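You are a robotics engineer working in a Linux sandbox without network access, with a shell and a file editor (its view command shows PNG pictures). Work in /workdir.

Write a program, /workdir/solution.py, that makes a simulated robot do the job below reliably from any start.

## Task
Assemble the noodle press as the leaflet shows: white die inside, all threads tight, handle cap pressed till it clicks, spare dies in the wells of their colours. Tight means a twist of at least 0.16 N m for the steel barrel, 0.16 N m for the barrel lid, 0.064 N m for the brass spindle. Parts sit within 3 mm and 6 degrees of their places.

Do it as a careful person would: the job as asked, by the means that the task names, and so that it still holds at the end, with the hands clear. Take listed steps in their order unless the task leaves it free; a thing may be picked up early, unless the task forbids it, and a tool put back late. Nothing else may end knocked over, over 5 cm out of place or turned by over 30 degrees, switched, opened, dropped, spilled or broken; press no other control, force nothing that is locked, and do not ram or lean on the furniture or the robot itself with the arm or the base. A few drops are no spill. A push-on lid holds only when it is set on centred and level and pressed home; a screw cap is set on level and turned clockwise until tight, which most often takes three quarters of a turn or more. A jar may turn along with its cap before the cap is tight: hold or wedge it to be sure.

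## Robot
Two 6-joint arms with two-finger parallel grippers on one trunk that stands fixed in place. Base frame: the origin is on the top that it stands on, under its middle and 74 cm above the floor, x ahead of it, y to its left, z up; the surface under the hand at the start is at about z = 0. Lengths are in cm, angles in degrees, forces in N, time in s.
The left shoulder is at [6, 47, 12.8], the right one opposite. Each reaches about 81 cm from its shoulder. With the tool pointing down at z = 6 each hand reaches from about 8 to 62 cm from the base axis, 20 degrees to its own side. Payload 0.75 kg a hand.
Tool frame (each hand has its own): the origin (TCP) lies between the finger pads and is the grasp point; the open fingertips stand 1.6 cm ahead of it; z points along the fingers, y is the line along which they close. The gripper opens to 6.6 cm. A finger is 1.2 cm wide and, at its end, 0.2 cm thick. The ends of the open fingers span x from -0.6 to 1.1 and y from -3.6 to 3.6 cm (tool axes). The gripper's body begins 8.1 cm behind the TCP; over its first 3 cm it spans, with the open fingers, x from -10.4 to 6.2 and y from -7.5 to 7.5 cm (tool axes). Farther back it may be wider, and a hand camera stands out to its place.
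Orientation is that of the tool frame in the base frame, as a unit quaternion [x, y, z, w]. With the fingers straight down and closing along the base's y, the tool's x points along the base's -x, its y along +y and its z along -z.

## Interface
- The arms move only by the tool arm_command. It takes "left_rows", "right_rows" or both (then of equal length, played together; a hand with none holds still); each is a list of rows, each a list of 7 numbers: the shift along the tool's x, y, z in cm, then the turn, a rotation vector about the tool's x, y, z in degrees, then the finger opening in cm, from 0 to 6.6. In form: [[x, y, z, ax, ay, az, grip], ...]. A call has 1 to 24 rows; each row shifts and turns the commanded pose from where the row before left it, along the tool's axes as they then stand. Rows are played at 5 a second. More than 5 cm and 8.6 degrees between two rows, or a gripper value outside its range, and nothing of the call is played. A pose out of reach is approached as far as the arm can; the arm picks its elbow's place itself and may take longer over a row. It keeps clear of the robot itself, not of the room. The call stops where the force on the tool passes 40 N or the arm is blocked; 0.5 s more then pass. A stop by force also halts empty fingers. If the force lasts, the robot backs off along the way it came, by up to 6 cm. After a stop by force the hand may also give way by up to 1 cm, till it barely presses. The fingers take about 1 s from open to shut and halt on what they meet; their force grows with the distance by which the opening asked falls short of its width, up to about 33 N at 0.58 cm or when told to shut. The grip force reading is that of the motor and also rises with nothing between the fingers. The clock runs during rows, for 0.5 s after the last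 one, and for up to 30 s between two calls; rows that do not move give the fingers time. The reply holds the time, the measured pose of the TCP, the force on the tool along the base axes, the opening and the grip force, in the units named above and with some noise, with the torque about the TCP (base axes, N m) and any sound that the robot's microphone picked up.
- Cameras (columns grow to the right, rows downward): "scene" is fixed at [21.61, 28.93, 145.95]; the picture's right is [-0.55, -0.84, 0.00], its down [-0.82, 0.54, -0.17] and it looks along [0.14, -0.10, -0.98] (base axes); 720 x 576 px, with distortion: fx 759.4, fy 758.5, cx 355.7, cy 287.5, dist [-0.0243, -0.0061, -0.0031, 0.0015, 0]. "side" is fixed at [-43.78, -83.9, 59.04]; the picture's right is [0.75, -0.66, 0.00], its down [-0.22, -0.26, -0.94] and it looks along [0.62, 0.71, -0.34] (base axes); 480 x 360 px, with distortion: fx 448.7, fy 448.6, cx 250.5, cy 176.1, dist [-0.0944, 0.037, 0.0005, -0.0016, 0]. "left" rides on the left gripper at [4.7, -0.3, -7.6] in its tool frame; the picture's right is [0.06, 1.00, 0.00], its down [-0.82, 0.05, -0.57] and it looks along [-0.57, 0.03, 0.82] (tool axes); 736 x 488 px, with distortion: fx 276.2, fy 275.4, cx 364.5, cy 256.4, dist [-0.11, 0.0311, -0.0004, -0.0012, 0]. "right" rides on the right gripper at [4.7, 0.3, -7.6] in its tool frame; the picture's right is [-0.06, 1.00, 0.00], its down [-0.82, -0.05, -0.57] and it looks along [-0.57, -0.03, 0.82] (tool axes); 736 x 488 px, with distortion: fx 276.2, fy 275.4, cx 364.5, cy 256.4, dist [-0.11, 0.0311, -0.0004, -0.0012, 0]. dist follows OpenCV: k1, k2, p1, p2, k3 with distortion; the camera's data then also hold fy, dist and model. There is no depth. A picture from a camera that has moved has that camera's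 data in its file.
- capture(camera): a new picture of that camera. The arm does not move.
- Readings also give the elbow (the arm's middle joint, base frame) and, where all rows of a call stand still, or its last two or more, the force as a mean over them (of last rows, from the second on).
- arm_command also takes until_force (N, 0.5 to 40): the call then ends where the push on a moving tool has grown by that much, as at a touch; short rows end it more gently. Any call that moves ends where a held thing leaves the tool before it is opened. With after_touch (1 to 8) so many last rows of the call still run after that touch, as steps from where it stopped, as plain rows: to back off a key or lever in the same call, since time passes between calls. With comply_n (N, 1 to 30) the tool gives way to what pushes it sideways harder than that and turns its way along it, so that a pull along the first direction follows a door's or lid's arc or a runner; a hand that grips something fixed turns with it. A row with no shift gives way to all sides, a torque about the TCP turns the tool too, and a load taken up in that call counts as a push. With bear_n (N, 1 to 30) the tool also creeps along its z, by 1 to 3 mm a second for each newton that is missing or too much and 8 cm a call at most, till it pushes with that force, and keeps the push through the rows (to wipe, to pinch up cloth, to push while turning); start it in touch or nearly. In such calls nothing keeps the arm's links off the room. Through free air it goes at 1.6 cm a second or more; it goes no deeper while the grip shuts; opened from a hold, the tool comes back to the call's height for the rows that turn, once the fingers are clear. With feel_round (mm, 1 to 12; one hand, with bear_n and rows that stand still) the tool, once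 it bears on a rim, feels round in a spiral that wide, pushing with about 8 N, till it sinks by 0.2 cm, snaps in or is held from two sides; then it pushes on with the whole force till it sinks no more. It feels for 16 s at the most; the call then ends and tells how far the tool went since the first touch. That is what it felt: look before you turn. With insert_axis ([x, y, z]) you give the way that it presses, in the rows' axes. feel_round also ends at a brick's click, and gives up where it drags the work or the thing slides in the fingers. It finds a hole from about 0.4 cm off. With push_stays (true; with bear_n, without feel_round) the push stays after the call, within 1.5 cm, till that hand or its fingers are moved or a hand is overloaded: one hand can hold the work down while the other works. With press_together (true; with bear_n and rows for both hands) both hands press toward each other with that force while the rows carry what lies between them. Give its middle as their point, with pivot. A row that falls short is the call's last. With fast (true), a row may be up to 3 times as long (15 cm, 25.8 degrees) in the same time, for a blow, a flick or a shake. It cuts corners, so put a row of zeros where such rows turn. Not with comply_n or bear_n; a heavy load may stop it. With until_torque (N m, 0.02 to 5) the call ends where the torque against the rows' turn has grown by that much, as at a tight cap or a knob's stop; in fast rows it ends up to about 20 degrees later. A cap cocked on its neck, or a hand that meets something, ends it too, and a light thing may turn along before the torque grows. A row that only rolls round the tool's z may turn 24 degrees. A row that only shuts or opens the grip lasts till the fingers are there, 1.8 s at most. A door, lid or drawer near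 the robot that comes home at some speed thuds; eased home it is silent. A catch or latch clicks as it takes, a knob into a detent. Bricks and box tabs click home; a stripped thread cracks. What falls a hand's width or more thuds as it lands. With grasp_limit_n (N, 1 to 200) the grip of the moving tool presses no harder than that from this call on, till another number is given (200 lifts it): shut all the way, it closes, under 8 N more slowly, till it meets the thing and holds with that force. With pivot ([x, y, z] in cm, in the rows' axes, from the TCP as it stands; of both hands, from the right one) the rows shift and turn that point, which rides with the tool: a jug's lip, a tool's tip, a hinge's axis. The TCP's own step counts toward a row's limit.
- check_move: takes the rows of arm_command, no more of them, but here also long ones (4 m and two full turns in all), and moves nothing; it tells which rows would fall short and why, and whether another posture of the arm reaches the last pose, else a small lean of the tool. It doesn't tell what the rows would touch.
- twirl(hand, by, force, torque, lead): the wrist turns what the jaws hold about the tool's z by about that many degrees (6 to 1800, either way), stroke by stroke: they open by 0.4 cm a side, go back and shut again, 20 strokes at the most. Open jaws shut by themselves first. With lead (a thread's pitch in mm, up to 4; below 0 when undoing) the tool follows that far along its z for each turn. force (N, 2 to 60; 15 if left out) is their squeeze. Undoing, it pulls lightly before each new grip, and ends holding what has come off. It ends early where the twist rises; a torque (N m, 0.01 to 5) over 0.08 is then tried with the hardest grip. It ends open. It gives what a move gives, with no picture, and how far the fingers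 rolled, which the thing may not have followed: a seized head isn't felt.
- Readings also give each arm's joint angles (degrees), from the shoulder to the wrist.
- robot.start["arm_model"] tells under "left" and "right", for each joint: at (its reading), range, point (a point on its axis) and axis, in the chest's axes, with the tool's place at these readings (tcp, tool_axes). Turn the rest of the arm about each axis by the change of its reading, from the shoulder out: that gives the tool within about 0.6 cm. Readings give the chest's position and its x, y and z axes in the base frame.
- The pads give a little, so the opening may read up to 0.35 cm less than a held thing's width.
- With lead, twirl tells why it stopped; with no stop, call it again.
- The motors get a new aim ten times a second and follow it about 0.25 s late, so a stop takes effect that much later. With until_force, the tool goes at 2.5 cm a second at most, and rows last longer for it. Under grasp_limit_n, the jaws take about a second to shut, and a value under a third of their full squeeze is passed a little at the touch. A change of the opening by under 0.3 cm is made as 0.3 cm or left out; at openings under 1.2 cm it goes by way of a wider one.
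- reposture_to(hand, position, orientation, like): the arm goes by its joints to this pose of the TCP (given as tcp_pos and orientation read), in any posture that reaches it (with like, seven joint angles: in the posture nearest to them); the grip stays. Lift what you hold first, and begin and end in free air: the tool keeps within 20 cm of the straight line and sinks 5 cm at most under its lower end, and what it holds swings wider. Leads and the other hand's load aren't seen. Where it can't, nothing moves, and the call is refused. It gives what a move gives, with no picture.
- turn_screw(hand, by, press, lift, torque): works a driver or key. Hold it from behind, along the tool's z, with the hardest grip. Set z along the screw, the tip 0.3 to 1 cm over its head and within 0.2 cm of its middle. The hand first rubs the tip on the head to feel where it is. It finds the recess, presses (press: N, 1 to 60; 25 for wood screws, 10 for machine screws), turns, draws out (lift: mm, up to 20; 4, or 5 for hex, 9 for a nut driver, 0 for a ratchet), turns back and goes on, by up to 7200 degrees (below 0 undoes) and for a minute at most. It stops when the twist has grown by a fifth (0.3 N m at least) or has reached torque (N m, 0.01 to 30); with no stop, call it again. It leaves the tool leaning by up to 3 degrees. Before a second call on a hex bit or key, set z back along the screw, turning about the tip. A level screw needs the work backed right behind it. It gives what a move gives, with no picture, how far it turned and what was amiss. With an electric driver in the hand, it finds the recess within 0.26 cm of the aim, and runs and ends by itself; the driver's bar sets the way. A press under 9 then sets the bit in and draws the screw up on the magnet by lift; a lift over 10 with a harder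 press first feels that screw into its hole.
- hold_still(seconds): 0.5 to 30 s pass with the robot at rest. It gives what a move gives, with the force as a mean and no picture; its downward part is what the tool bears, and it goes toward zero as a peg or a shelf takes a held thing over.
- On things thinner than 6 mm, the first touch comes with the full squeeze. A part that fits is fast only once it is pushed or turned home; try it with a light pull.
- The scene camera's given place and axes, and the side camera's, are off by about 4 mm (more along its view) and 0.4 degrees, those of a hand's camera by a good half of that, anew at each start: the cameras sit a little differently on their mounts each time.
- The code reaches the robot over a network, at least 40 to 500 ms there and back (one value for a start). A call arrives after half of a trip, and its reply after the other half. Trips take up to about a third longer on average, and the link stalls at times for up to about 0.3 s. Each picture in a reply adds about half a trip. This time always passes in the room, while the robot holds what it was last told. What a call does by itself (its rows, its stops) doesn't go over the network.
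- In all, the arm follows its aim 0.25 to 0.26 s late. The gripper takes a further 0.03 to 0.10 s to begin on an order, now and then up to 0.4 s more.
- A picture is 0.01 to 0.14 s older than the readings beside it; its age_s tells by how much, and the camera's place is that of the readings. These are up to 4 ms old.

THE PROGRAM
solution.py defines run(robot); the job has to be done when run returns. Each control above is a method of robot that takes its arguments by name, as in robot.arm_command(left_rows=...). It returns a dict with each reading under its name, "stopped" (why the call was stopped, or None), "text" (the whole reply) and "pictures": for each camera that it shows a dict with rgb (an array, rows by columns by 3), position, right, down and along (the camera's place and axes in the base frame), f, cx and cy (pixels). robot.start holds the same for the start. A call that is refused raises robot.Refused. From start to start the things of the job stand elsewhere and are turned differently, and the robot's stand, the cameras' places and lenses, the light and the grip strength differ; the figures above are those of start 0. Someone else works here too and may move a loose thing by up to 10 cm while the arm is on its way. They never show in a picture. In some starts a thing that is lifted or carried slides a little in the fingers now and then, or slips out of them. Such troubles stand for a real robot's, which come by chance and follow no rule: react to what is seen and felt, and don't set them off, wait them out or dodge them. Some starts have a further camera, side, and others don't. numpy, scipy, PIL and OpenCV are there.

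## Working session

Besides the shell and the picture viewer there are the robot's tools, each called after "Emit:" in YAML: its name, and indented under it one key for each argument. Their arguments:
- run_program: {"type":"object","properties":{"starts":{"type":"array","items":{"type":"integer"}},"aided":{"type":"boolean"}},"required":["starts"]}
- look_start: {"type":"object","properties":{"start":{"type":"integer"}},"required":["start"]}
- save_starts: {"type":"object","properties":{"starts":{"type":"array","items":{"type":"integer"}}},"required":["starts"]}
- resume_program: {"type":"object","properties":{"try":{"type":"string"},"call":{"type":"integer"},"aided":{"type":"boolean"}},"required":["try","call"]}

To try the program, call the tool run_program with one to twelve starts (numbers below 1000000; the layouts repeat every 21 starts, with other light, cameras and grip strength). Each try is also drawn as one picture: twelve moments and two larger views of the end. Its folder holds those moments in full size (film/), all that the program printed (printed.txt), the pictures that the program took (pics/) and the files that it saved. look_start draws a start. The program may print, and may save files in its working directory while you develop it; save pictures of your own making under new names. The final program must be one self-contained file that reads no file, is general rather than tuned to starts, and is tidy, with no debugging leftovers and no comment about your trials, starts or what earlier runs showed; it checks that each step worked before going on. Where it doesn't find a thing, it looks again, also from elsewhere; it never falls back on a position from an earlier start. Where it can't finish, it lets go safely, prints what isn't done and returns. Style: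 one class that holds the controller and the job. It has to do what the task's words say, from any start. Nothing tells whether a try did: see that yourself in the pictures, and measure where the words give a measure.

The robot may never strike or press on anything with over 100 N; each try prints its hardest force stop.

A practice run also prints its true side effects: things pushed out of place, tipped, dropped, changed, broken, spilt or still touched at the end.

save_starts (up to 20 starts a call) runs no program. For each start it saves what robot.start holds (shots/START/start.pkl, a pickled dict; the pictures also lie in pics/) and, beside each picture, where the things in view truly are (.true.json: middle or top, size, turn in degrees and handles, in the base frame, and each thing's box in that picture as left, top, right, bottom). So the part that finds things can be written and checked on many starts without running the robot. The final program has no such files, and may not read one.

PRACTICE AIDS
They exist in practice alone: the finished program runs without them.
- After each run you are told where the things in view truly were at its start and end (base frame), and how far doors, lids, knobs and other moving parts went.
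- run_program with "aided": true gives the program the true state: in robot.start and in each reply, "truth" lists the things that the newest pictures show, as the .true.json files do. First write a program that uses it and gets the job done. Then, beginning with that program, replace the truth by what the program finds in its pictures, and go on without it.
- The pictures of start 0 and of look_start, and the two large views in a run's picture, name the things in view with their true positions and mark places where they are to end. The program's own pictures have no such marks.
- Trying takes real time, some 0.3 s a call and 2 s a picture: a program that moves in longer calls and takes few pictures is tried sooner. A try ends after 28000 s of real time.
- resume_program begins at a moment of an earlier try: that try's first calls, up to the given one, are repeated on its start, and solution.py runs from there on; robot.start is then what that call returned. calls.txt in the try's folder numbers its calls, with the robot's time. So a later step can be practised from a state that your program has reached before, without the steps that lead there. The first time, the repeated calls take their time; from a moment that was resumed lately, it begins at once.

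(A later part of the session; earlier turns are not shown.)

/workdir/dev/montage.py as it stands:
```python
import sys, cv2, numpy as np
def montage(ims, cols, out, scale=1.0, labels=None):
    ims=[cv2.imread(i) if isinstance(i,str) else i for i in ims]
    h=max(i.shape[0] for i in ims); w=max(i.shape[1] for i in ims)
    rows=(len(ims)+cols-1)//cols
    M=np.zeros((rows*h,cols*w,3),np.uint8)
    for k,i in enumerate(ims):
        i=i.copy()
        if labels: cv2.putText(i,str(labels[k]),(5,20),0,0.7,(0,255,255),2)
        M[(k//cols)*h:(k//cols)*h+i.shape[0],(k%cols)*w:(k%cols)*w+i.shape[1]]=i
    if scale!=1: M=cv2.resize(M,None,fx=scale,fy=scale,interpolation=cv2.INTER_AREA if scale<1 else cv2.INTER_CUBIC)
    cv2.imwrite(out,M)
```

View /workdir/out/m0.png

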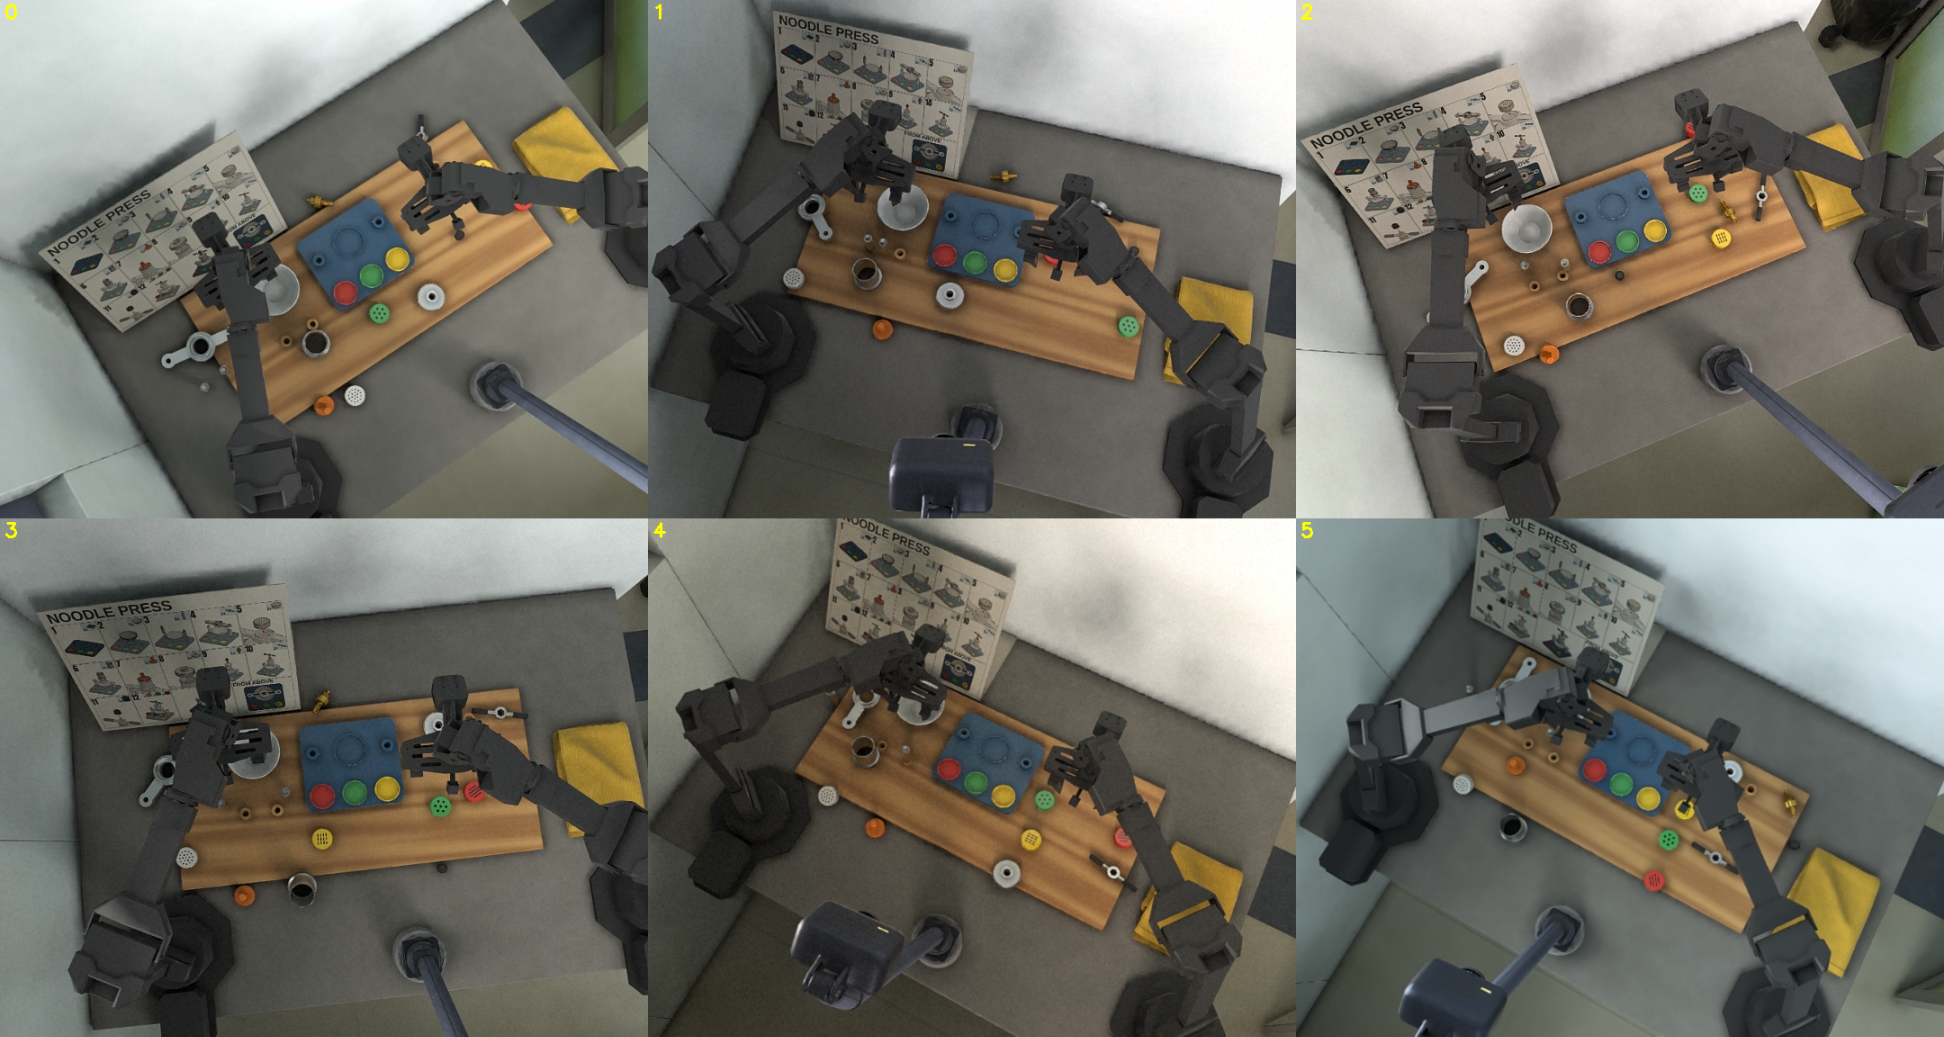

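View /workdir/out/m1.png

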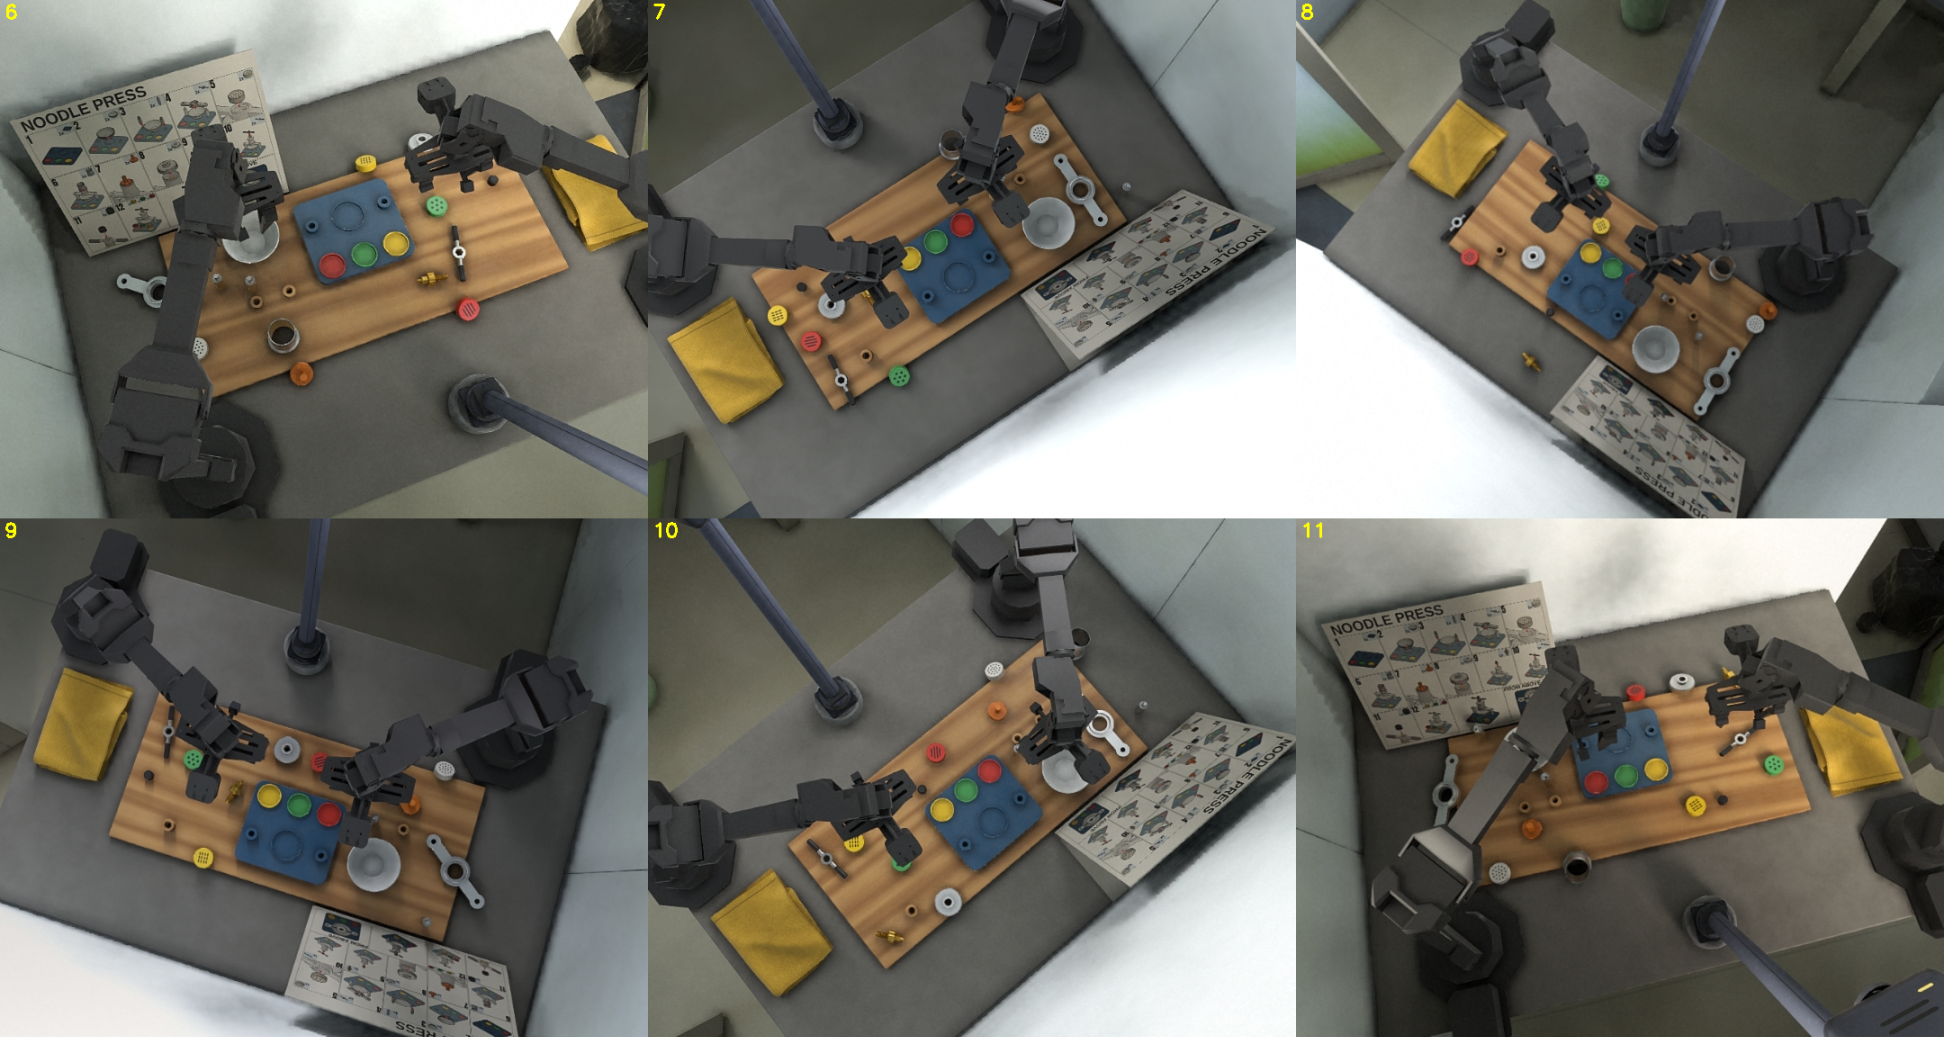

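```bash
cd /workdir; cat > dev/truth.py <<'EOF'
import json, glob
def things(s):
    out=[]
    for c in ['scene','left','right','side']:
        try: t=json.load(open(f'/workdir/shots/{s}/pics/000_{c}.true.json'))['things']
        except FileNotFoundError: continue
        for x in t:
            if not any(o['name']==x['name'] and o['centre']==x['centre'] for o in out): out.append(x)
    return out
EOF
cd dev; python3 -c "
from truth import *
names=sorted({t['name'] for s in range(21) for t in things(s)})
for n in names:
    print(n)
    line=''
    for s in range(21):
        for t in things(s):
            if t['name']==n: line+=' %d:(%.1f,%.1f,%.1f y%d t%d)'%(s,*t['centre'],t['yaw'],t['tilt'])
    print(line, {tuple(t['size']) for s in range(40) for t in things(s) if t['name']==n})
"
```

```text
barrel lid
 0:(22.6,0.7,2.4 y-26 t0) 1:(25.1,12.1,2.4 y-84 t0) 2:(42.9,-23.6,2.4 y156 t0) 3:(45.0,-9.8,2.4 y-19 t0) 4:(18.6,-6.0,2.4 y-105 t0) 5:(46.9,-15.5,2.4 y-146 t0) 6:(52.6,-11.9,2.0 y92 t19) 7:(32.5,-21.8,2.4 y93 t0) 8:(42.0,-8.7,2.4 y-145 t0) 9:(22.5,2.7,2.4 y83 t0) 10:(49.0,-9.2,2.4 y51 t0) 11:(52.8,-9.1,2.0 y-50 t18) 12:(50.3,-11.1,2.4 y-113 t0) 13:(48.9,-7.6,2.4 y-16 t0) 14:(52.7,-11.8,2.0 y68 t18) 15:(52.3,-10.3,2.1 y-79 t22) 16:(27.3,-25.7,2.4 y-42 t0) 17:(31.0,-14.9,2.4 y16 t0) 18:(48.1,-9.1,2.4 y42 t0) 19:(43.7,-27.1,2.4 y-13 t0) 20:(46.8,-11.9,2.4 y-127 t0) {(5.9, 5.9, 2.3)}
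brass spindle
 0:(53.0,8.9,1.4 y-8 t100) 1:(55.1,7.8,1.3 y20 t90) 2:(31.3,-14.8,2.5 y11 t90) 3:(53.1,13.4,1.4 y14 t100) 4:(45.3,-19.6,2.5 y136 t90) 5:(47.2,-29.9,2.5 y48 t90) 6:(24.3,-1.6,2.5 y-11 t90) 7:(34.8,-14.3,2.5 y88 t90) 8:(62.7,5.9,1.3 y-9 t90) 9:(34.5,-5.2,2.5 y-7 t90) 10:(46.7,-23.0,2.5 y169 t90) 11:(51.2,-20.0,2.5 y107 t90) 12:(20.1,-5.0,2.5 y-18 t90) 13:(34.0,-5.2,2.5 y-38 t90) 14:(26.4,-7.6,2.5 y-10 t90) 15:(50.1,-19.1,2.5 y116 t90) 16:(30.4,-16.0,2.5 y116 t90) 17:(33.0,-23.8,2.5 y-28 t90) 18:(23.2,-3.2,2.5 y-71 t90) 19:(50.4,3.3,2.5 y100 t90) 20:(50.6,-22.5,2.5 y-169 t90) {(2.6, 2.6, 5.8)}
cross handle
 0:(53.0,-17.9,1.4 y-34 t45) 1:(53.2,-14.7,1.3 y65 t90) 2:(31.9,-23.5,1.8 y-33 t0) 3:(46.3,-23.2,1.8 y-103 t0) 4:(29.1,-25.2,1.8 y78 t0) 5:(28.9,-21.3,1.8 y86 t0) 6:(27.5,-8.8,1.8 y-16 t0) 7:(46.9,-28.4,1.8 y-6 t0) 8:(45.8,-29.9,0.6 y175 t0) 9:(26.3,-23.0,1.8 y-167 t0) 10:(25.5,-23.3,1.8 y-173 t0) 11:(36.1,-17.8,1.8 y115 t0) 12:(44.3,-27.3,1.8 y40 t0) 13:(32.8,-15.5,1.8 y-33 t0) 14:(31.8,-18.4,1.8 y157 t0) 15:(44.3,-27.1,1.8 y16 t0) 16:(44.1,-22.9,1.8 y152 t0) 17:(48.6,-28.4,1.8 y-37 t20) 18:(52.7,-21.4,1.4 y124 t45) 19:(33.0,-26.4,1.8 y-75 t0) 20:(45.3,-28.3,1.8 y-94 t12) {(11.6, 2.7, 1.2)}
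green noodle die
 0:(25.7,11.8,2.0 y112 t0) 1:(27.8,-25.0,2.0 y28 t0) 2:(37.8,-10.3,2.0 y11 t0) 3:(28.5,-8.1,2.0 y-101 t0) 4:(36.7,-5.9,2.0 y-123 t0) 5:(27.5,-10.8,2.0 y78 t0) 6:(38.1,-8.7,2.0 y-141 t0) 7:(52.7,-17.8,1.5 y-109 t25) 8:(16.7,-6.6,1.7 y73 t31) 9:(30.6,-15.8,2.0 y24 t0) 10:(36.1,-11.4,2.0 y98 t0) 11:(28.6,-23.0,2.0 y-8 t0) 12:(29.2,-21.4,2.0 y-15 t0) 13:(22.4,8.4,2.0 y-106 t0) 14:(16.7,-8.7,1.7 y94 t30) 15:(21.3,-8.8,2.0 y85 t0) 16:(52.1,-7.5,1.8 y96 t34) 17:(50.9,-14.2,2.0 y-12 t0) 18:(36.4,-11.8,2.0 y55 t0) 19:(48.8,-8.9,2.0 y172 t0) 20:(22.4,-1.3,2.0 y46 t0) {(4.2, 4.2, 1.6)}
handle cap
 0:(30.3,-12.1,2.0 y123 t0) 1:(44.5,-23.3,2.0 y115 t0) 2:(26.9,13.2,2.0 y-65 t0) 3:(16.0,-7.1,0.8 y61 t0) 4:(42.2,-29.5,0.8 y110 t0) 5:(39.8,-35.1,0.8 y55 t0) 6:(39.6,-22.1,2.0 y-38 t0) 7:(25.8,-25.2,2.0 y-87 t0) 8:(50.6,2.6,2.0 y145 t0) 9:(36.6,-24.0,2.0 y-180 t0) 10:(26.9,1.7,2.0 y-15 t0) 11:(23.6,-10.0,2.0 y69 t0) 12:(36.2,-5.3,2.0 y171 t0) 13:(25.9,2.9,2.0 y-159 t0) 14:(24.3,1.6,2.0 y163 t0) 15:(41.9,-18.6,2.0 y42 t0) 16:(41.1,-3.8,2.0 y-64 t0) 17:(22.8,-2.2,2.0 y119 t0) 18:(29.7,-22.9,2.0 y50 t0) 19:(26.0,1.8,2.0 y-118 t0) 20:(36.7,-22.2,2.0 y-51 t0) {(2.0, 2.0, 1.5)}
noodle bowl
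 0:(41.9,27.8,3.3 y162 t0) 1:(41.0,26.7,3.3 y-101 t0) 2:(43.5,28.3,3.3 y-90 t0) 3:(43.5,28.3,3.3 y-90 t0) 4:(43.5,28.3,3.3 y-90 t0) 5:(43.5,23.3,3.3 y-90 t0) 6:(43.5,28.3,3.3 y-90 t0) 7:(43.0,25.6,3.3 y-177 t0) 8:(43.5,28.3,3.3 y-90 t0) 9:(40.6,27.3,3.3 y174 t0) 10:(43.5,28.3,3.3 y-90 t0) 11:(43.5,28.3,3.3 y-90 t0) 12:(43.5,28.3,3.3 y-90 t0) 13:(43.5,28.3,3.3 y-90 t0) 14:(39.8,29.2,3.3 y-179 t0) 15:(43.5,28.3,3.3 y-90 t0) 16:(43.5,28.3,3.3 y-90 t0) 17:(43.5,28.3,3.3 y-90 t0) 18:(44.1,31.6,3.3 y99 t0) 19:(44.3,28.6,3.3 y81 t0) 20:(43.5,28.3,3.3 y-90 t0) {(11.0, 10.7, 4.1)}
noodle press leaflet
 0:(61.9,38.8,13.3 y-90 t0) 2:(61.9,38.8,13.3 y-90 t0) 18:(61.9,38.8,13.3 y-90 t0) {(42.0, 19.3, 26.5)}
orange piston
 0:(15.6,32.0,2.5 y9 t22) 1:(15.0,23.9,1.9 y73 t0) 2:(16.1,33.5,2.6 y90 t28) 3:(15.1,33.4,1.9 y-128 t0) 4:(14.8,23.4,1.9 y-14 t0) 5:(25.9,26.3,3.1 y-177 t0) 6:(15.5,27.8,2.5 y20 t21) 7:(16.2,34.6,2.6 y-114 t33) 8:(20.1,45.4,3.1 y1 t0) 9:(25.9,31.3,3.1 y-89 t0) 10:(23.9,25.5,3.1 y35 t0) 11:(26.6,30.8,3.1 y171 t0) 12:(16.2,36.6,2.6 y52 t31) 13:(15.1,30.1,2.4 y72 t18) 14:(14.8,21.4,1.9 y-153 t0) 15:(29.2,47.9,1.9 y80 t0) 16:(22.5,29.2,3.1 y75 t0) 17:(22.6,27.8,3.1 y34 t0) 18:(16.0,25.9,2.6 y12 t27) 19:(20.3,32.2,3.1 y54 t0) 20:(21.3,42.0,3.1 y-30 t0) {(4.2, 4.2, 3.8)}
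pastry board
 1:(34.5,8.8,1.7 y-90 t0) 3:(34.5,8.8,1.7 y-90 t0) 4:(34.5,8.8,1.7 y-90 t0) 5:(34.5,3.8,1.7 y-90 t0) 6:(34.5,8.8,1.7 y-90 t0) 7:(34.5,3.8,1.7 y-90 t0) 8:(34.5,8.8,1.7 y-90 t0) 9:(34.5,8.8,1.7 y-90 t0) 10:(34.5,8.8,1.7 y-90 t0) 11:(34.5,8.8,1.7 y-90 t0) 12:(34.5,8.8,1.7 y-90 t0) 13:(34.5,8.8,1.7 y-90 t0) 14:(34.5,8.8,1.7 y-90 t0) 15:(34.5,8.8,1.7 y-90 t0) 16:(34.5,8.8,1.7 y-90 t0) 17:(34.5,8.8,1.7 y-90 t0) 18:(34.5,8.8,1.7 y-90 t0) 19:(34.5,8.8,1.7 y-90 t0) 20:(34.5,8.8,1.7 y-90 t0) {(74.0, 34.0, 3.4)}
press bridge
 0:(40.4,47.0,2.0 y-100 t7) 1:(37.1,46.7,2.0 y-136 t9) 2:(36.5,47.4,1.9 y114 t7) 3:(42.2,46.5,2.0 y-43 t10) 4:(40.5,40.8,2.1 y0 t0) 5:(40.5,35.8,2.1 y0 t0) 6:(39.9,48.3,1.8 y52 t7) 7:(40.5,35.8,2.1 y0 t0) 8:(41.1,44.3,2.1 y-178 t0) 9:(36.7,44.1,2.1 y52 t0) 10:(40.5,40.8,2.1 y0 t0) 11:(38.2,47.6,1.7 y-19 t12) 12:(40.5,40.8,2.1 y0 t0) 13:(36.6,40.3,2.1 y-9 t0) 14:(39.7,45.6,2.1 y97 t0) 15:(38.6,46.7,2.0 y-86 t7) 16:(43.5,44.8,2.1 y114 t0) 17:(40.5,40.8,2.1 y0 t0) 18:(40.6,49.3,0.9 y15 t0) 19:(40.5,40.8,2.1 y0 t0) 20:(40.5,40.8,2.1 y0 t0) {(18.2, 6.2, 1.8)}
press foot
 0:(39.1,8.8,2.6 y-90 t0) 1:(39.1,8.8,2.6 y-90 t0) 2:(39.1,8.8,2.6 y-90 t0) 3:(39.1,8.8,2.6 y-90 t0) 4:(39.1,8.8,2.6 y-90 t0) 5:(39.1,3.8,2.6 y-90 t0) 6:(39.1,8.8,2.6 y-90 t0) 7:(39.1,3.8,2.6 y-90 t0) 8:(39.1,8.8,2.6 y-90 t0) 9:(39.1,8.8,2.6 y-90 t0) 10:(39.1,8.8,2.6 y-90 t0) 11:(39.1,8.8,2.6 y-90 t0) 12:(39.1,8.8,2.6 y-90 t0) 13:(39.1,8.8,2.6 y-90 t0) 14:(39.1,8.8,2.6 y-90 t0) 15:(39.1,8.8,2.6 y-90 t0) 16:(39.1,8.8,2.6 y-90 t0) 17:(39.1,8.8,2.6 y-90 t0) 19:(39.1,8.8,2.6 y-90 t0) 20:(39.1,8.8,2.6 y-90 t0) {(20.0, 17.8, 2.7)}
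red noodle die
 0:(29.1,-27.7,2.0 y-178 t0) 1:(39.5,-6.9,2.0 y-176 t0) 2:(52.9,-16.2,1.5 y-157 t22) 3:(30.7,-15.4,2.0 y119 t0) 4:(37.0,-24.2,2.0 y109 t0) 5:(18.4,-12.2,2.0 y36 t0) 6:(16.7,-5.7,1.7 y-161 t31) 7:(36.7,-29.4,2.0 y-111 t0) 8:(51.0,-21.4,2.0 y164 t0) 9:(23.0,10.3,2.0 y-58 t0) 10:(22.6,9.1,2.0 y-35 t0) 11:(52.9,1.9,1.5 y-52 t23) 12:(23.5,1.9,2.0 y-4 t0) 13:(45.6,-22.6,2.0 y158 t0) 14:(44.4,-21.7,2.0 y-150 t0) 15:(30.8,-28.9,1.7 y-177 t32) 16:(24.4,9.2,2.0 y-156 t0) 17:(22.1,6.9,2.0 y8 t0) 18:(24.9,8.2,2.0 y24 t0) 19:(52.3,-23.8,1.7 y46 t31) 20:(31.6,-28.1,2.0 y-77 t0) {(4.2, 4.2, 1.6)}
steel barrel
 0:(27.7,26.4,4.1 y-93 t0) 1:(24.8,29.9,4.1 y61 t0) 2:(23.5,23.8,4.1 y-90 t0) 3:(15.1,21.5,3.6 y106 t15) 4:(27.8,33.2,4.1 y-2 t0) 5:(13.7,19.6,2.9 y-49 t0) 6:(23.3,28.7,4.1 y-12 t0) 7:(17.7,18.0,4.1 y98 t0) 8:(18.1,30.4,4.1 y-90 t0) 9:(19.5,23.0,4.1 y172 t0) 10:(23.5,48.3,3.6 y122 t15) 11:(16.2,23.0,3.8 y126 t23) 12:(24.6,34.0,4.1 y2 t0) 13:(16.0,21.5,3.7 y144 t21) 14:(21.7,43.6,4.1 y66 t0) 15:(14.4,23.3,3.5 y-75 t13) 16:(16.1,22.3,3.8 y-2 t21) 17:(20.7,47.2,3.8 y81 t21) 18:(13.8,34.1,2.9 y-126 t0) 19:(13.5,23.6,2.9 y10 t0) 20:(14.4,23.2,2.9 y133 t0) {(5.9, 5.9, 5.8)}
steel pillar
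 0:(33.2,44.9,4.7 y77 t0) 0:(32.5,50.2,3.5 y60 t0) 1:(31.4,28.0,4.7 y71 t0) 1:(31.5,31.3,4.7 y-90 t0) 2:(32.9,23.3,4.7 y77 t0) 2:(35.5,31.3,4.7 y177 t0) 3:(34.5,22.5,4.7 y-13 t0) 3:(33.7,35.3,4.7 y35 t0) 4:(31.5,24.8,4.7 y-90 t0) 4:(36.2,46.9,3.5 y-54 t0) 5:(35.0,22.2,4.7 y-114 t0) 5:(35.4,43.3,3.5 y24 t0) 6:(36.9,36.7,4.7 y164 t0) 6:(34.4,31.1,4.7 y78 t0) 7:(45.5,43.4,3.5 y84 t0) 7:(29.7,22.4,4.7 y-57 t0) 8:(32.5,23.0,4.7 y-2 t0) 8:(35.3,34.7,4.7 y17 t0) 9:(31.5,24.8,4.7 y-90 t0) 9:(48.5,40.6,4.7 y-15 t0) 10:(33.8,22.5,4.7 y-72 t0) 10:(43.7,49.7,3.5 y-154 t0) 11:(49.4,37.7,4.7 y163 t0) 11:(35.5,25.6,4.7 y-175 t0) 12:(39.8,49.6,0.9 y177 t90) 12:(31.5,33.5,4.7 y-118 t0) 13:(31.5,24.8,4.7 y-90 t0) 13:(43.7,48.5,3.5 y-135 t0) 14:(27.1,49.7,3.5 y-165 t0) 14:(29.5,41.6,4.7 y160 t0) 15:(35.4,23.9,4.7 y-127 t0) 15:(35.5,34.1,4.7 y-139 t0) 16:(30.0,48.2,3.5 y161 t0) 16:(34.8,25.1,4.7 y177 t0) 17:(36.8,50.7,3.5 y10 t0) 17:(35.5,35.2,4.7 y32 t0) 18:(33.9,22.4,4.7 y-50 t0) 18:(34.1,35.0,4.7 y103 t0) 19:(30.6,27.1,4.7 y43 t0) 19:(33.5,50.1,0.9 y-175 t90) 20:(27.5,50.2,3.5 y-57 t0) 20:(37.4,46.3,3.5 y14 t0) {(1.8, 1.8, 6.9)}
white noodle die
 0:(14.3,25.5,0.8 y-96 t0) 1:(20.5,45.0,2.0 y-170 t0) 2:(21.1,39.7,2.0 y-173 t0) 3:(24.0,44.0,2.0 y91 t0) 4:(16.1,35.8,1.5 y15 t23) 5:(16.9,34.2,1.7 y49 t33) 6:(26.8,44.5,2.0 y147 t0) 7:(25.6,35.2,2.0 y-74 t0) 8:(24.7,44.5,2.0 y13 t0) 9:(16.8,36.2,1.7 y122 t32) 10:(16.6,31.0,1.6 y177 t28) 11:(18.9,38.7,2.0 y-63 t0) 12:(15.5,30.0,1.4 y90 t18) 13:(21.0,45.7,2.0 y-157 t0) 14:(21.5,29.1,2.0 y-64 t0) 15:(27.2,33.5,2.0 y-80 t0) 16:(19.0,43.7,2.0 y-104 t0) 17:(16.6,37.2,1.6 y-104 t28) 18:(19.6,47.0,1.5 y37 t24) 19:(22.5,45.3,2.0 y173 t0) 20:(16.0,33.5,1.5 y-42 t22) {(4.2, 4.2, 1.6)}
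yellow noodle die
 0:(39.5,-24.6,2.0 y-168 t0) 1:(39.2,-25.5,2.0 y23 t0) 2:(26.3,-10.8,2.0 y-4 t0) 3:(24.7,16.4,2.0 y178 t0) 4:(27.5,-7.2,2.0 y-90 t0) 5:(35.0,-10.8,2.0 y-175 t0) 6:(52.3,0.9,1.7 y-18 t30) 7:(28.3,-32.5,2.0 y-104 t0) 8:(26.1,0.3,2.0 y61 t0) 9:(49.8,-7.0,2.0 y-173 t0) 10:(26.5,-16.6,2.0 y144 t0) 11:(23.6,-3.9,2.0 y-70 t0) 12:(31.0,-28.9,1.7 y82 t33) 13:(28.9,-23.5,2.0 y-15 t0) 14:(23.8,8.0,2.0 y35 t0) 15:(27.8,-15.4,2.0 y117 t0) 16:(20.0,-10.1,2.0 y-126 t0) 17:(52.0,-4.3,1.8 y180 t36) 18:(43.5,-29.2,1.6 y58 t26) 19:(38.1,-6.4,2.0 y-92 t0) 20:(23.2,7.7,2.0 y137 t0) {(4.2, 4.2, 1.6)}
```

```bash
cd /workdir; cat > solution.py <<'EOF'
import os, sys, numpy as np, cv2, pickle
from scipy.spatial.transform import Rotation as Rot

DOWN = np.diag([-1.0, 1.0, -1.0])
def rz(a): return Rot.from_euler('z', a, degrees=True).as_matrix()
def ry(a): return Rot.from_euler('y', a, degrees=True).as_matrix()
def rx(a): return Rot.from_euler('x', a, degrees=True).as_matrix()

class A:
    def __init__(s, robot):
        s.r = robot; s.last = robot.start
        s.cmd = {h: s.pose(h) for h in ('left', 'right')}
        s.grip = {'left': 6.6, 'right': 6.6}
    def pose(s, h):
        return np.array(s.last[h + '_tcp_pos']), Rot.from_quat(s.last[h + '_orientation']).as_matrix()
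    def move(s, h, p, R, g=None, **kw):
        p0, R0 = s.cmd[h]; p = np.array(p, float)
        g = s.grip[h] if g is None else g
        rv = Rot.from_matrix(R0.T @ R).as_rotvec(degrees=True)
        n = int(max(1, np.ceil(np.linalg.norm(p - p0) / 3), np.ceil(np.linalg.norm(rv) / 8)))
        rows = []
        for i in range(n):
            Ri = R0 @ Rot.from_rotvec(rv * i / n, degrees=True).as_matrix()
            rows.append([*(Ri.T @ (p - p0) / n), *(rv / n), g])
        for k in range(0, n, 24):
            s.last = s.r.arm_command(**{h + '_rows': [[float(x) for x in r] for r in rows[k:k + 24]]}, **kw)
        s.cmd[h] = (p, R); s.grip[h] = g
        q, Q = s.pose(h)
        print(h, p, 'err', (q - p).round(2), Rot.from_matrix(Q @ R.T).as_rotvec(degrees=True).round(1), s.last['stopped'], s.last['time'], list(s.last['pictures']))
        return s.last

def run(robot):
    print(os.getcwd(), os.listdir('.'), sys.version, [m for m in dir(robot) if not m.startswith('_')])
    a = A(robot)
    r = a.move('right', [25, -35, 25], DOWN)
    print(r['text'])
    for y in (48, 38, 28):
        for (x, z, t) in ((47, 20, -50), (52, 27, -50)):
            a.move('left', [x, y, z], ry(t) @ DOWN)
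            c = robot.capture(camera='left')
    print(c['text'], c.keys())
    a.move('left', [30, 45, 30], DOWN)
    robot.capture(camera='scene')
EOF
```

```text
(no output)
```

Emit:
run_program:
  starts: [0]

```text
start 0: the program ran to its end; ended at 15 s after 15 calls; force stops 0; side effects: none; picture: runs/003_start0/film.png
truly, at the start (base frame, cm): noodle bowl middle [41.9, 27.8, 3.3], turned 162.0 degrees; steel pillar middle [33.2, 44.9, 4.7], turned 77.0 degrees; steel pillar middle [32.5, 50.2, 3.5], turned 60.0 degrees; press bridge middle [40.4, 47.0, 2.0], turned -100.0 degrees; white noodle die middle [14.3, 25.5, 0.8], turned -96.0 degrees; red noodle die middle [29.1, -27.7, 2.0], turned -178.0 degrees; green noodle die middle [25.7, 11.8, 2.0], turned 112.0 degrees; yellow noodle die middle [39.5, -24.6, 2.0], turned -168.0 degrees; orange piston middle [15.6, 32.0, 2.5], turned 9.0 degrees; cross handle middle [53.0, -17.9, 1.4], turned -34.0 degrees; steel barrel middle [27.7, 26.4, 4.1], turned -93.0 degrees; barrel lid middle [22.6, 0.7, 2.4], turned -26.0 degrees; brass spindle middle [53.0, 8.9, 1.4], turned -8.0 degrees; handle cap middle [30.3, -12.1, 2.0], turned 123.0 degrees; noodle press leaflet middle [61.9, 38.8, 13.3], turned -90.0 degrees; press foot middle [39.1, 8.8, 2.6], turned -90.0 degrees
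truly, at the end (base frame, cm): noodle bowl middle [41.9, 27.8, 3.3], turned 162.0 degrees; steel pillar middle [33.2, 44.9, 4.7], turned 77.0 degrees; steel pillar middle [32.5, 50.2, 3.5], turned 60.0 degrees; press bridge middle [40.4, 47.0, 2.0], turned -100.0 degrees; white noodle die middle [14.3, 25.5, 0.8], turned -96.0 degrees; red noodle die middle [29.1, -27.7, 2.0], turned -178.0 degrees; green noodle die middle [25.7, 11.8, 2.0], turned 112.0 degrees; yellow noodle die middle [39.5, -24.6, 2.0], turned -168.0 degrees; orange piston middle [15.6, 32.0, 2.5], turned 9.0 degrees; cross handle middle [53.0, -17.9, 1.4], turned -34.0 degrees; steel barrel middle [27.7, 26.4, 4.1], turned -93.0 degrees; barrel lid middle [22.6, 0.7, 2.4], turned -26.0 degrees; brass spindle middle [53.0, 8.9, 1.4], turned -8.0 degrees; handle cap middle [30.3, -12.1, 2.0], turned 123.0 degrees; yellow t-shirt middle [31.6, -41.2, 1.2], its own corners (two of the hem, then the upper outer ends) [[19.1, -34.1, 0.2], [20.4, -33.8, 1.2], [29.2, -42.2, 1.6], [29.7, -43.8, 0.5]], the middle of its top edge [21.8, -48.3, 0.9], 25% lying open; noodle press leaflet middle [61.9, 38.8, 13.3], turned -90.0 degrees
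/workdir/runs/003_start0 ['.link', 'solution.py', 'printed.txt', 'pics'] 3.13.15 (main, Aug  5 2026, 12:25:43) [GCC 15.3.0] ['Refused', 'start']
right [ 25. -35.  25.] err [ 0.18  0.44 -0.07] [ 0.6 -0.3  0.1] None 2.8 []
time: 2.8
left_tcp_pos: [42.9, 31.82, 22.6]
left_orientation: [0.001, 1.0, 0.002, -0.004]
left_force: [-1.2, -0.2, -0.9]
left_torque: [0.03, -0.03, 0.02]
left_width: 6.6
left_gripper_force: 0.1
left_joint angles: [22.3, 8.1, 0.0, 80.1, 0.0, 92.4, 22.2]
left_elbow: [15.39, 43.1, 41.71]
right_tcp_pos: [25.18, -34.56, 24.93]
right_orientation: [-0.001, 1.0, 0.005, 0.003]
right_force: [1.9, 2.2, 2.0]
right_torque: [0.06, -0.09, 0.0]
right_width: 6.6
right_gripper_force: 0.0
right_joint angles: [32.6, -24.9, 0.0, 110.3, 0.4, 94.1, 32.6]
right_elbow: [-0.1, -50.91, 42.5]
right joints allow a turn about the tool's z of: [140.0, -200.0]
chest position: [0.01, -0.02, 12.8]
chest axes: [[1.0, 0.0, 0.0], [0.0, 1.0, 0.0], [0.0, 0.0, 1.0]]
left [47. 48. 20.] err [ 0.14 -0.26 -0.51] [-0.4  1.3 -0.2] None 4.8 []
left [52. 48. 27.] err [-0.36  0.04  0.04] [-0.7 -0.3  0.1] None 6.0 []
left [47. 38. 20.] err [ 0.25  0.28 -0.36] [-0.3  0.9  0.4] None 7.7 []
left [52. 38. 27.] err [-0.42  0.17  0.03] [-0.5 -0.3 -0.1] None 9.0 []
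left [47. 28. 20.] err [0.2 0.2 0.8] [-1.  -0.9  0. ] None 10.6 []
left [52. 28. 27.] err [-0.41  0.23  0.21] [-0.2 -0.4 -0.1] None 11.9 []
taken dict_keys(['stopped', 'text', 'taken', 'pictures'])
left [30. 45. 30.] err [ 0.41 -0.05 -0.17] [-0.2 -0.1  0.1] None 14.6 []
```

```bash
cd /workdir; ls -la runs/003_start0 runs/003_start0/pics runs/003_start0/film; cat runs/003_start0/calls.txt; cd dev; python3 -c "
from montage import *
import glob
f=sorted(glob.glob('../runs/003_start0/pics/*left.png'))
print(f)
montage([cv2.imread(i)[::-1,::-1] for i in f[-6:]],2,'../out/m.png',1.2)
"
```

```text
runs/003_start0:
total 984
drwxr-xr-x 4 agent agent   4096 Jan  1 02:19 .
drwxr-xr-x 3 agent agent   4096 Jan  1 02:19 ..
-rw-r--r-- 1 agent agent    284 Jan  1  1970 calls.txt
drwxr-xr-x 2 agent agent   4096 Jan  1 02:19 film
-rw-r--r-- 1 agent agent 975514 Jan  1  1970 film.png
drwxr-xr-x 2 agent agent   4096 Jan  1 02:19 pics
-rw-r--r-- 1 agent agent   1517 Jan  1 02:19 printed.txt
-rw-r--r-- 1 agent agent   1993 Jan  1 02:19 solution.py

runs/003_start0/film:
total 2728
drwxr-xr-x 2 agent agent   4096 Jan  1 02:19 .
drwxr-xr-x 4 agent agent   4096 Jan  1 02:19 ..
-rw-r--r-- 1 agent agent 227895 Jan  1  1970 00_0s.png
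-rw-r--r-- 1 agent agent 227895 Jan  1  1970 01_0s.png
-rw-r--r-- 1 agent agent 226256 Jan  1  1970 02_6s.png
-rw-r--r-- 1 agent agent 226256 Jan  1  1970 03_6s.png
-rw-r--r-- 1 agent agent 226256 Jan  1  1970 04_6s.png
-rw-r--r-- 1 agent agent 222801 Jan  1  1970 05_12s.png
-rw-r--r-- 1 agent agent 222801 Jan  1  1970 06_12s.png
-rw-r--r-- 1 agent agent 234063 Jan  1  1970 07_15s.png
-rw-r--r-- 1 agent agent 234063 Jan  1  1970 08_15s.png
-rw-r--r-- 1 agent agent 234063 Jan  1  1970 09_15s.png
-rw-r--r-- 1 agent agent 234062 Jan  1  1970 10_15s.png
-rw-r--r-- 1 agent agent 234062 Jan  1  1970 11_15s.png

runs/003_start0/pics:
total 5680
drwxr-xr-x 2 agent agent   4096 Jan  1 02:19 .
drwxr-xr-x 4 agent agent   4096 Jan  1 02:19 ..
-rw-r--r-- 1 agent agent    270 Jan  1  1970 000_left.json
-rw-r--r-- 1 agent agent 562716 Jan  1  1970 000_left.png
-rw-r--r-- 1 agent agent    274 Jan  1  1970 000_right.json
-rw-r--r-- 1 agent agent 443148 Jan  1  1970 000_right.png
-rw-r--r-- 1 agent agent    275 Jan  1  1970 000_scene.json
-rw-r--r-- 1 agent agent 548625 Jan  1  1970 000_scene.png
-rw-r--r-- 1 agent agent    274 Jan  1  1970 000_side.json
-rw-r--r-- 1 agent agent 256336 Jan  1  1970 000_side.png
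-rw-r--r-- 1 agent agent    271 Jan  1  1970 003_left.json
-rw-r--r-- 1 agent agent 567166 Jan  1  1970 003_left.png
-rw-r--r-- 1 agent agent    271 Jan  1  1970 006_left.json
-rw-r--r-- 1 agent agent 558654 Jan  1  1970 006_left.png
-rw-r--r-- 1 agent agent    271 Jan  1  1970 008_left.json
-rw-r--r-- 1 agent agent 567618 Jan  1  1970 008_left.png
-rw-r--r-- 1 agent agent    274 Jan  1  1970 010_left.json
-rw-r--r-- 1 agent agent 560350 Jan  1  1970 010_left.png
-rw-r--r-- 1 agent agent    274 Jan  1  1970 012_left.json
-rw-r--r-- 1 agent agent 563614 Jan  1  1970 012_left.png
-rw-r--r-- 1 agent agent    274 Jan  1  1970 015_left.json
-rw-r--r-- 1 agent agent 557211 Jan  1  1970 015_left.png
-rw-r--r-- 1 agent agent    274 Jan  1  1970 017_scene.json
-rw-r--r-- 1 agent agent 555743 Jan  1  1970 017_scene.png
1 2.8 s arm_command
2 4.8 s arm_command
3 4.8 s capture
4 6.0 s arm_command
5 6.1 s capture
6 7.7 s arm_command
7 7.8 s capture
8 9.0 s arm_command
9 9.0 s capture
10 10.6 s arm_command
11 10.7 s capture
12 11.9 s arm_command
13 12.0 s capture
14 14.6 s arm_command
15 14.6 s capture
['../runs/003_start0/pics/000_left.png', '../runs/003_start0/pics/003_left.png', '../runs/003_start0/pics/006_left.png', '../runs/003_start0/pics/008_left.png', '../runs/003_start0/pics/010_left.png', '../runs/003_start0/pics/012_left.png', '../runs/003_start0/pics/015_left.png']
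```

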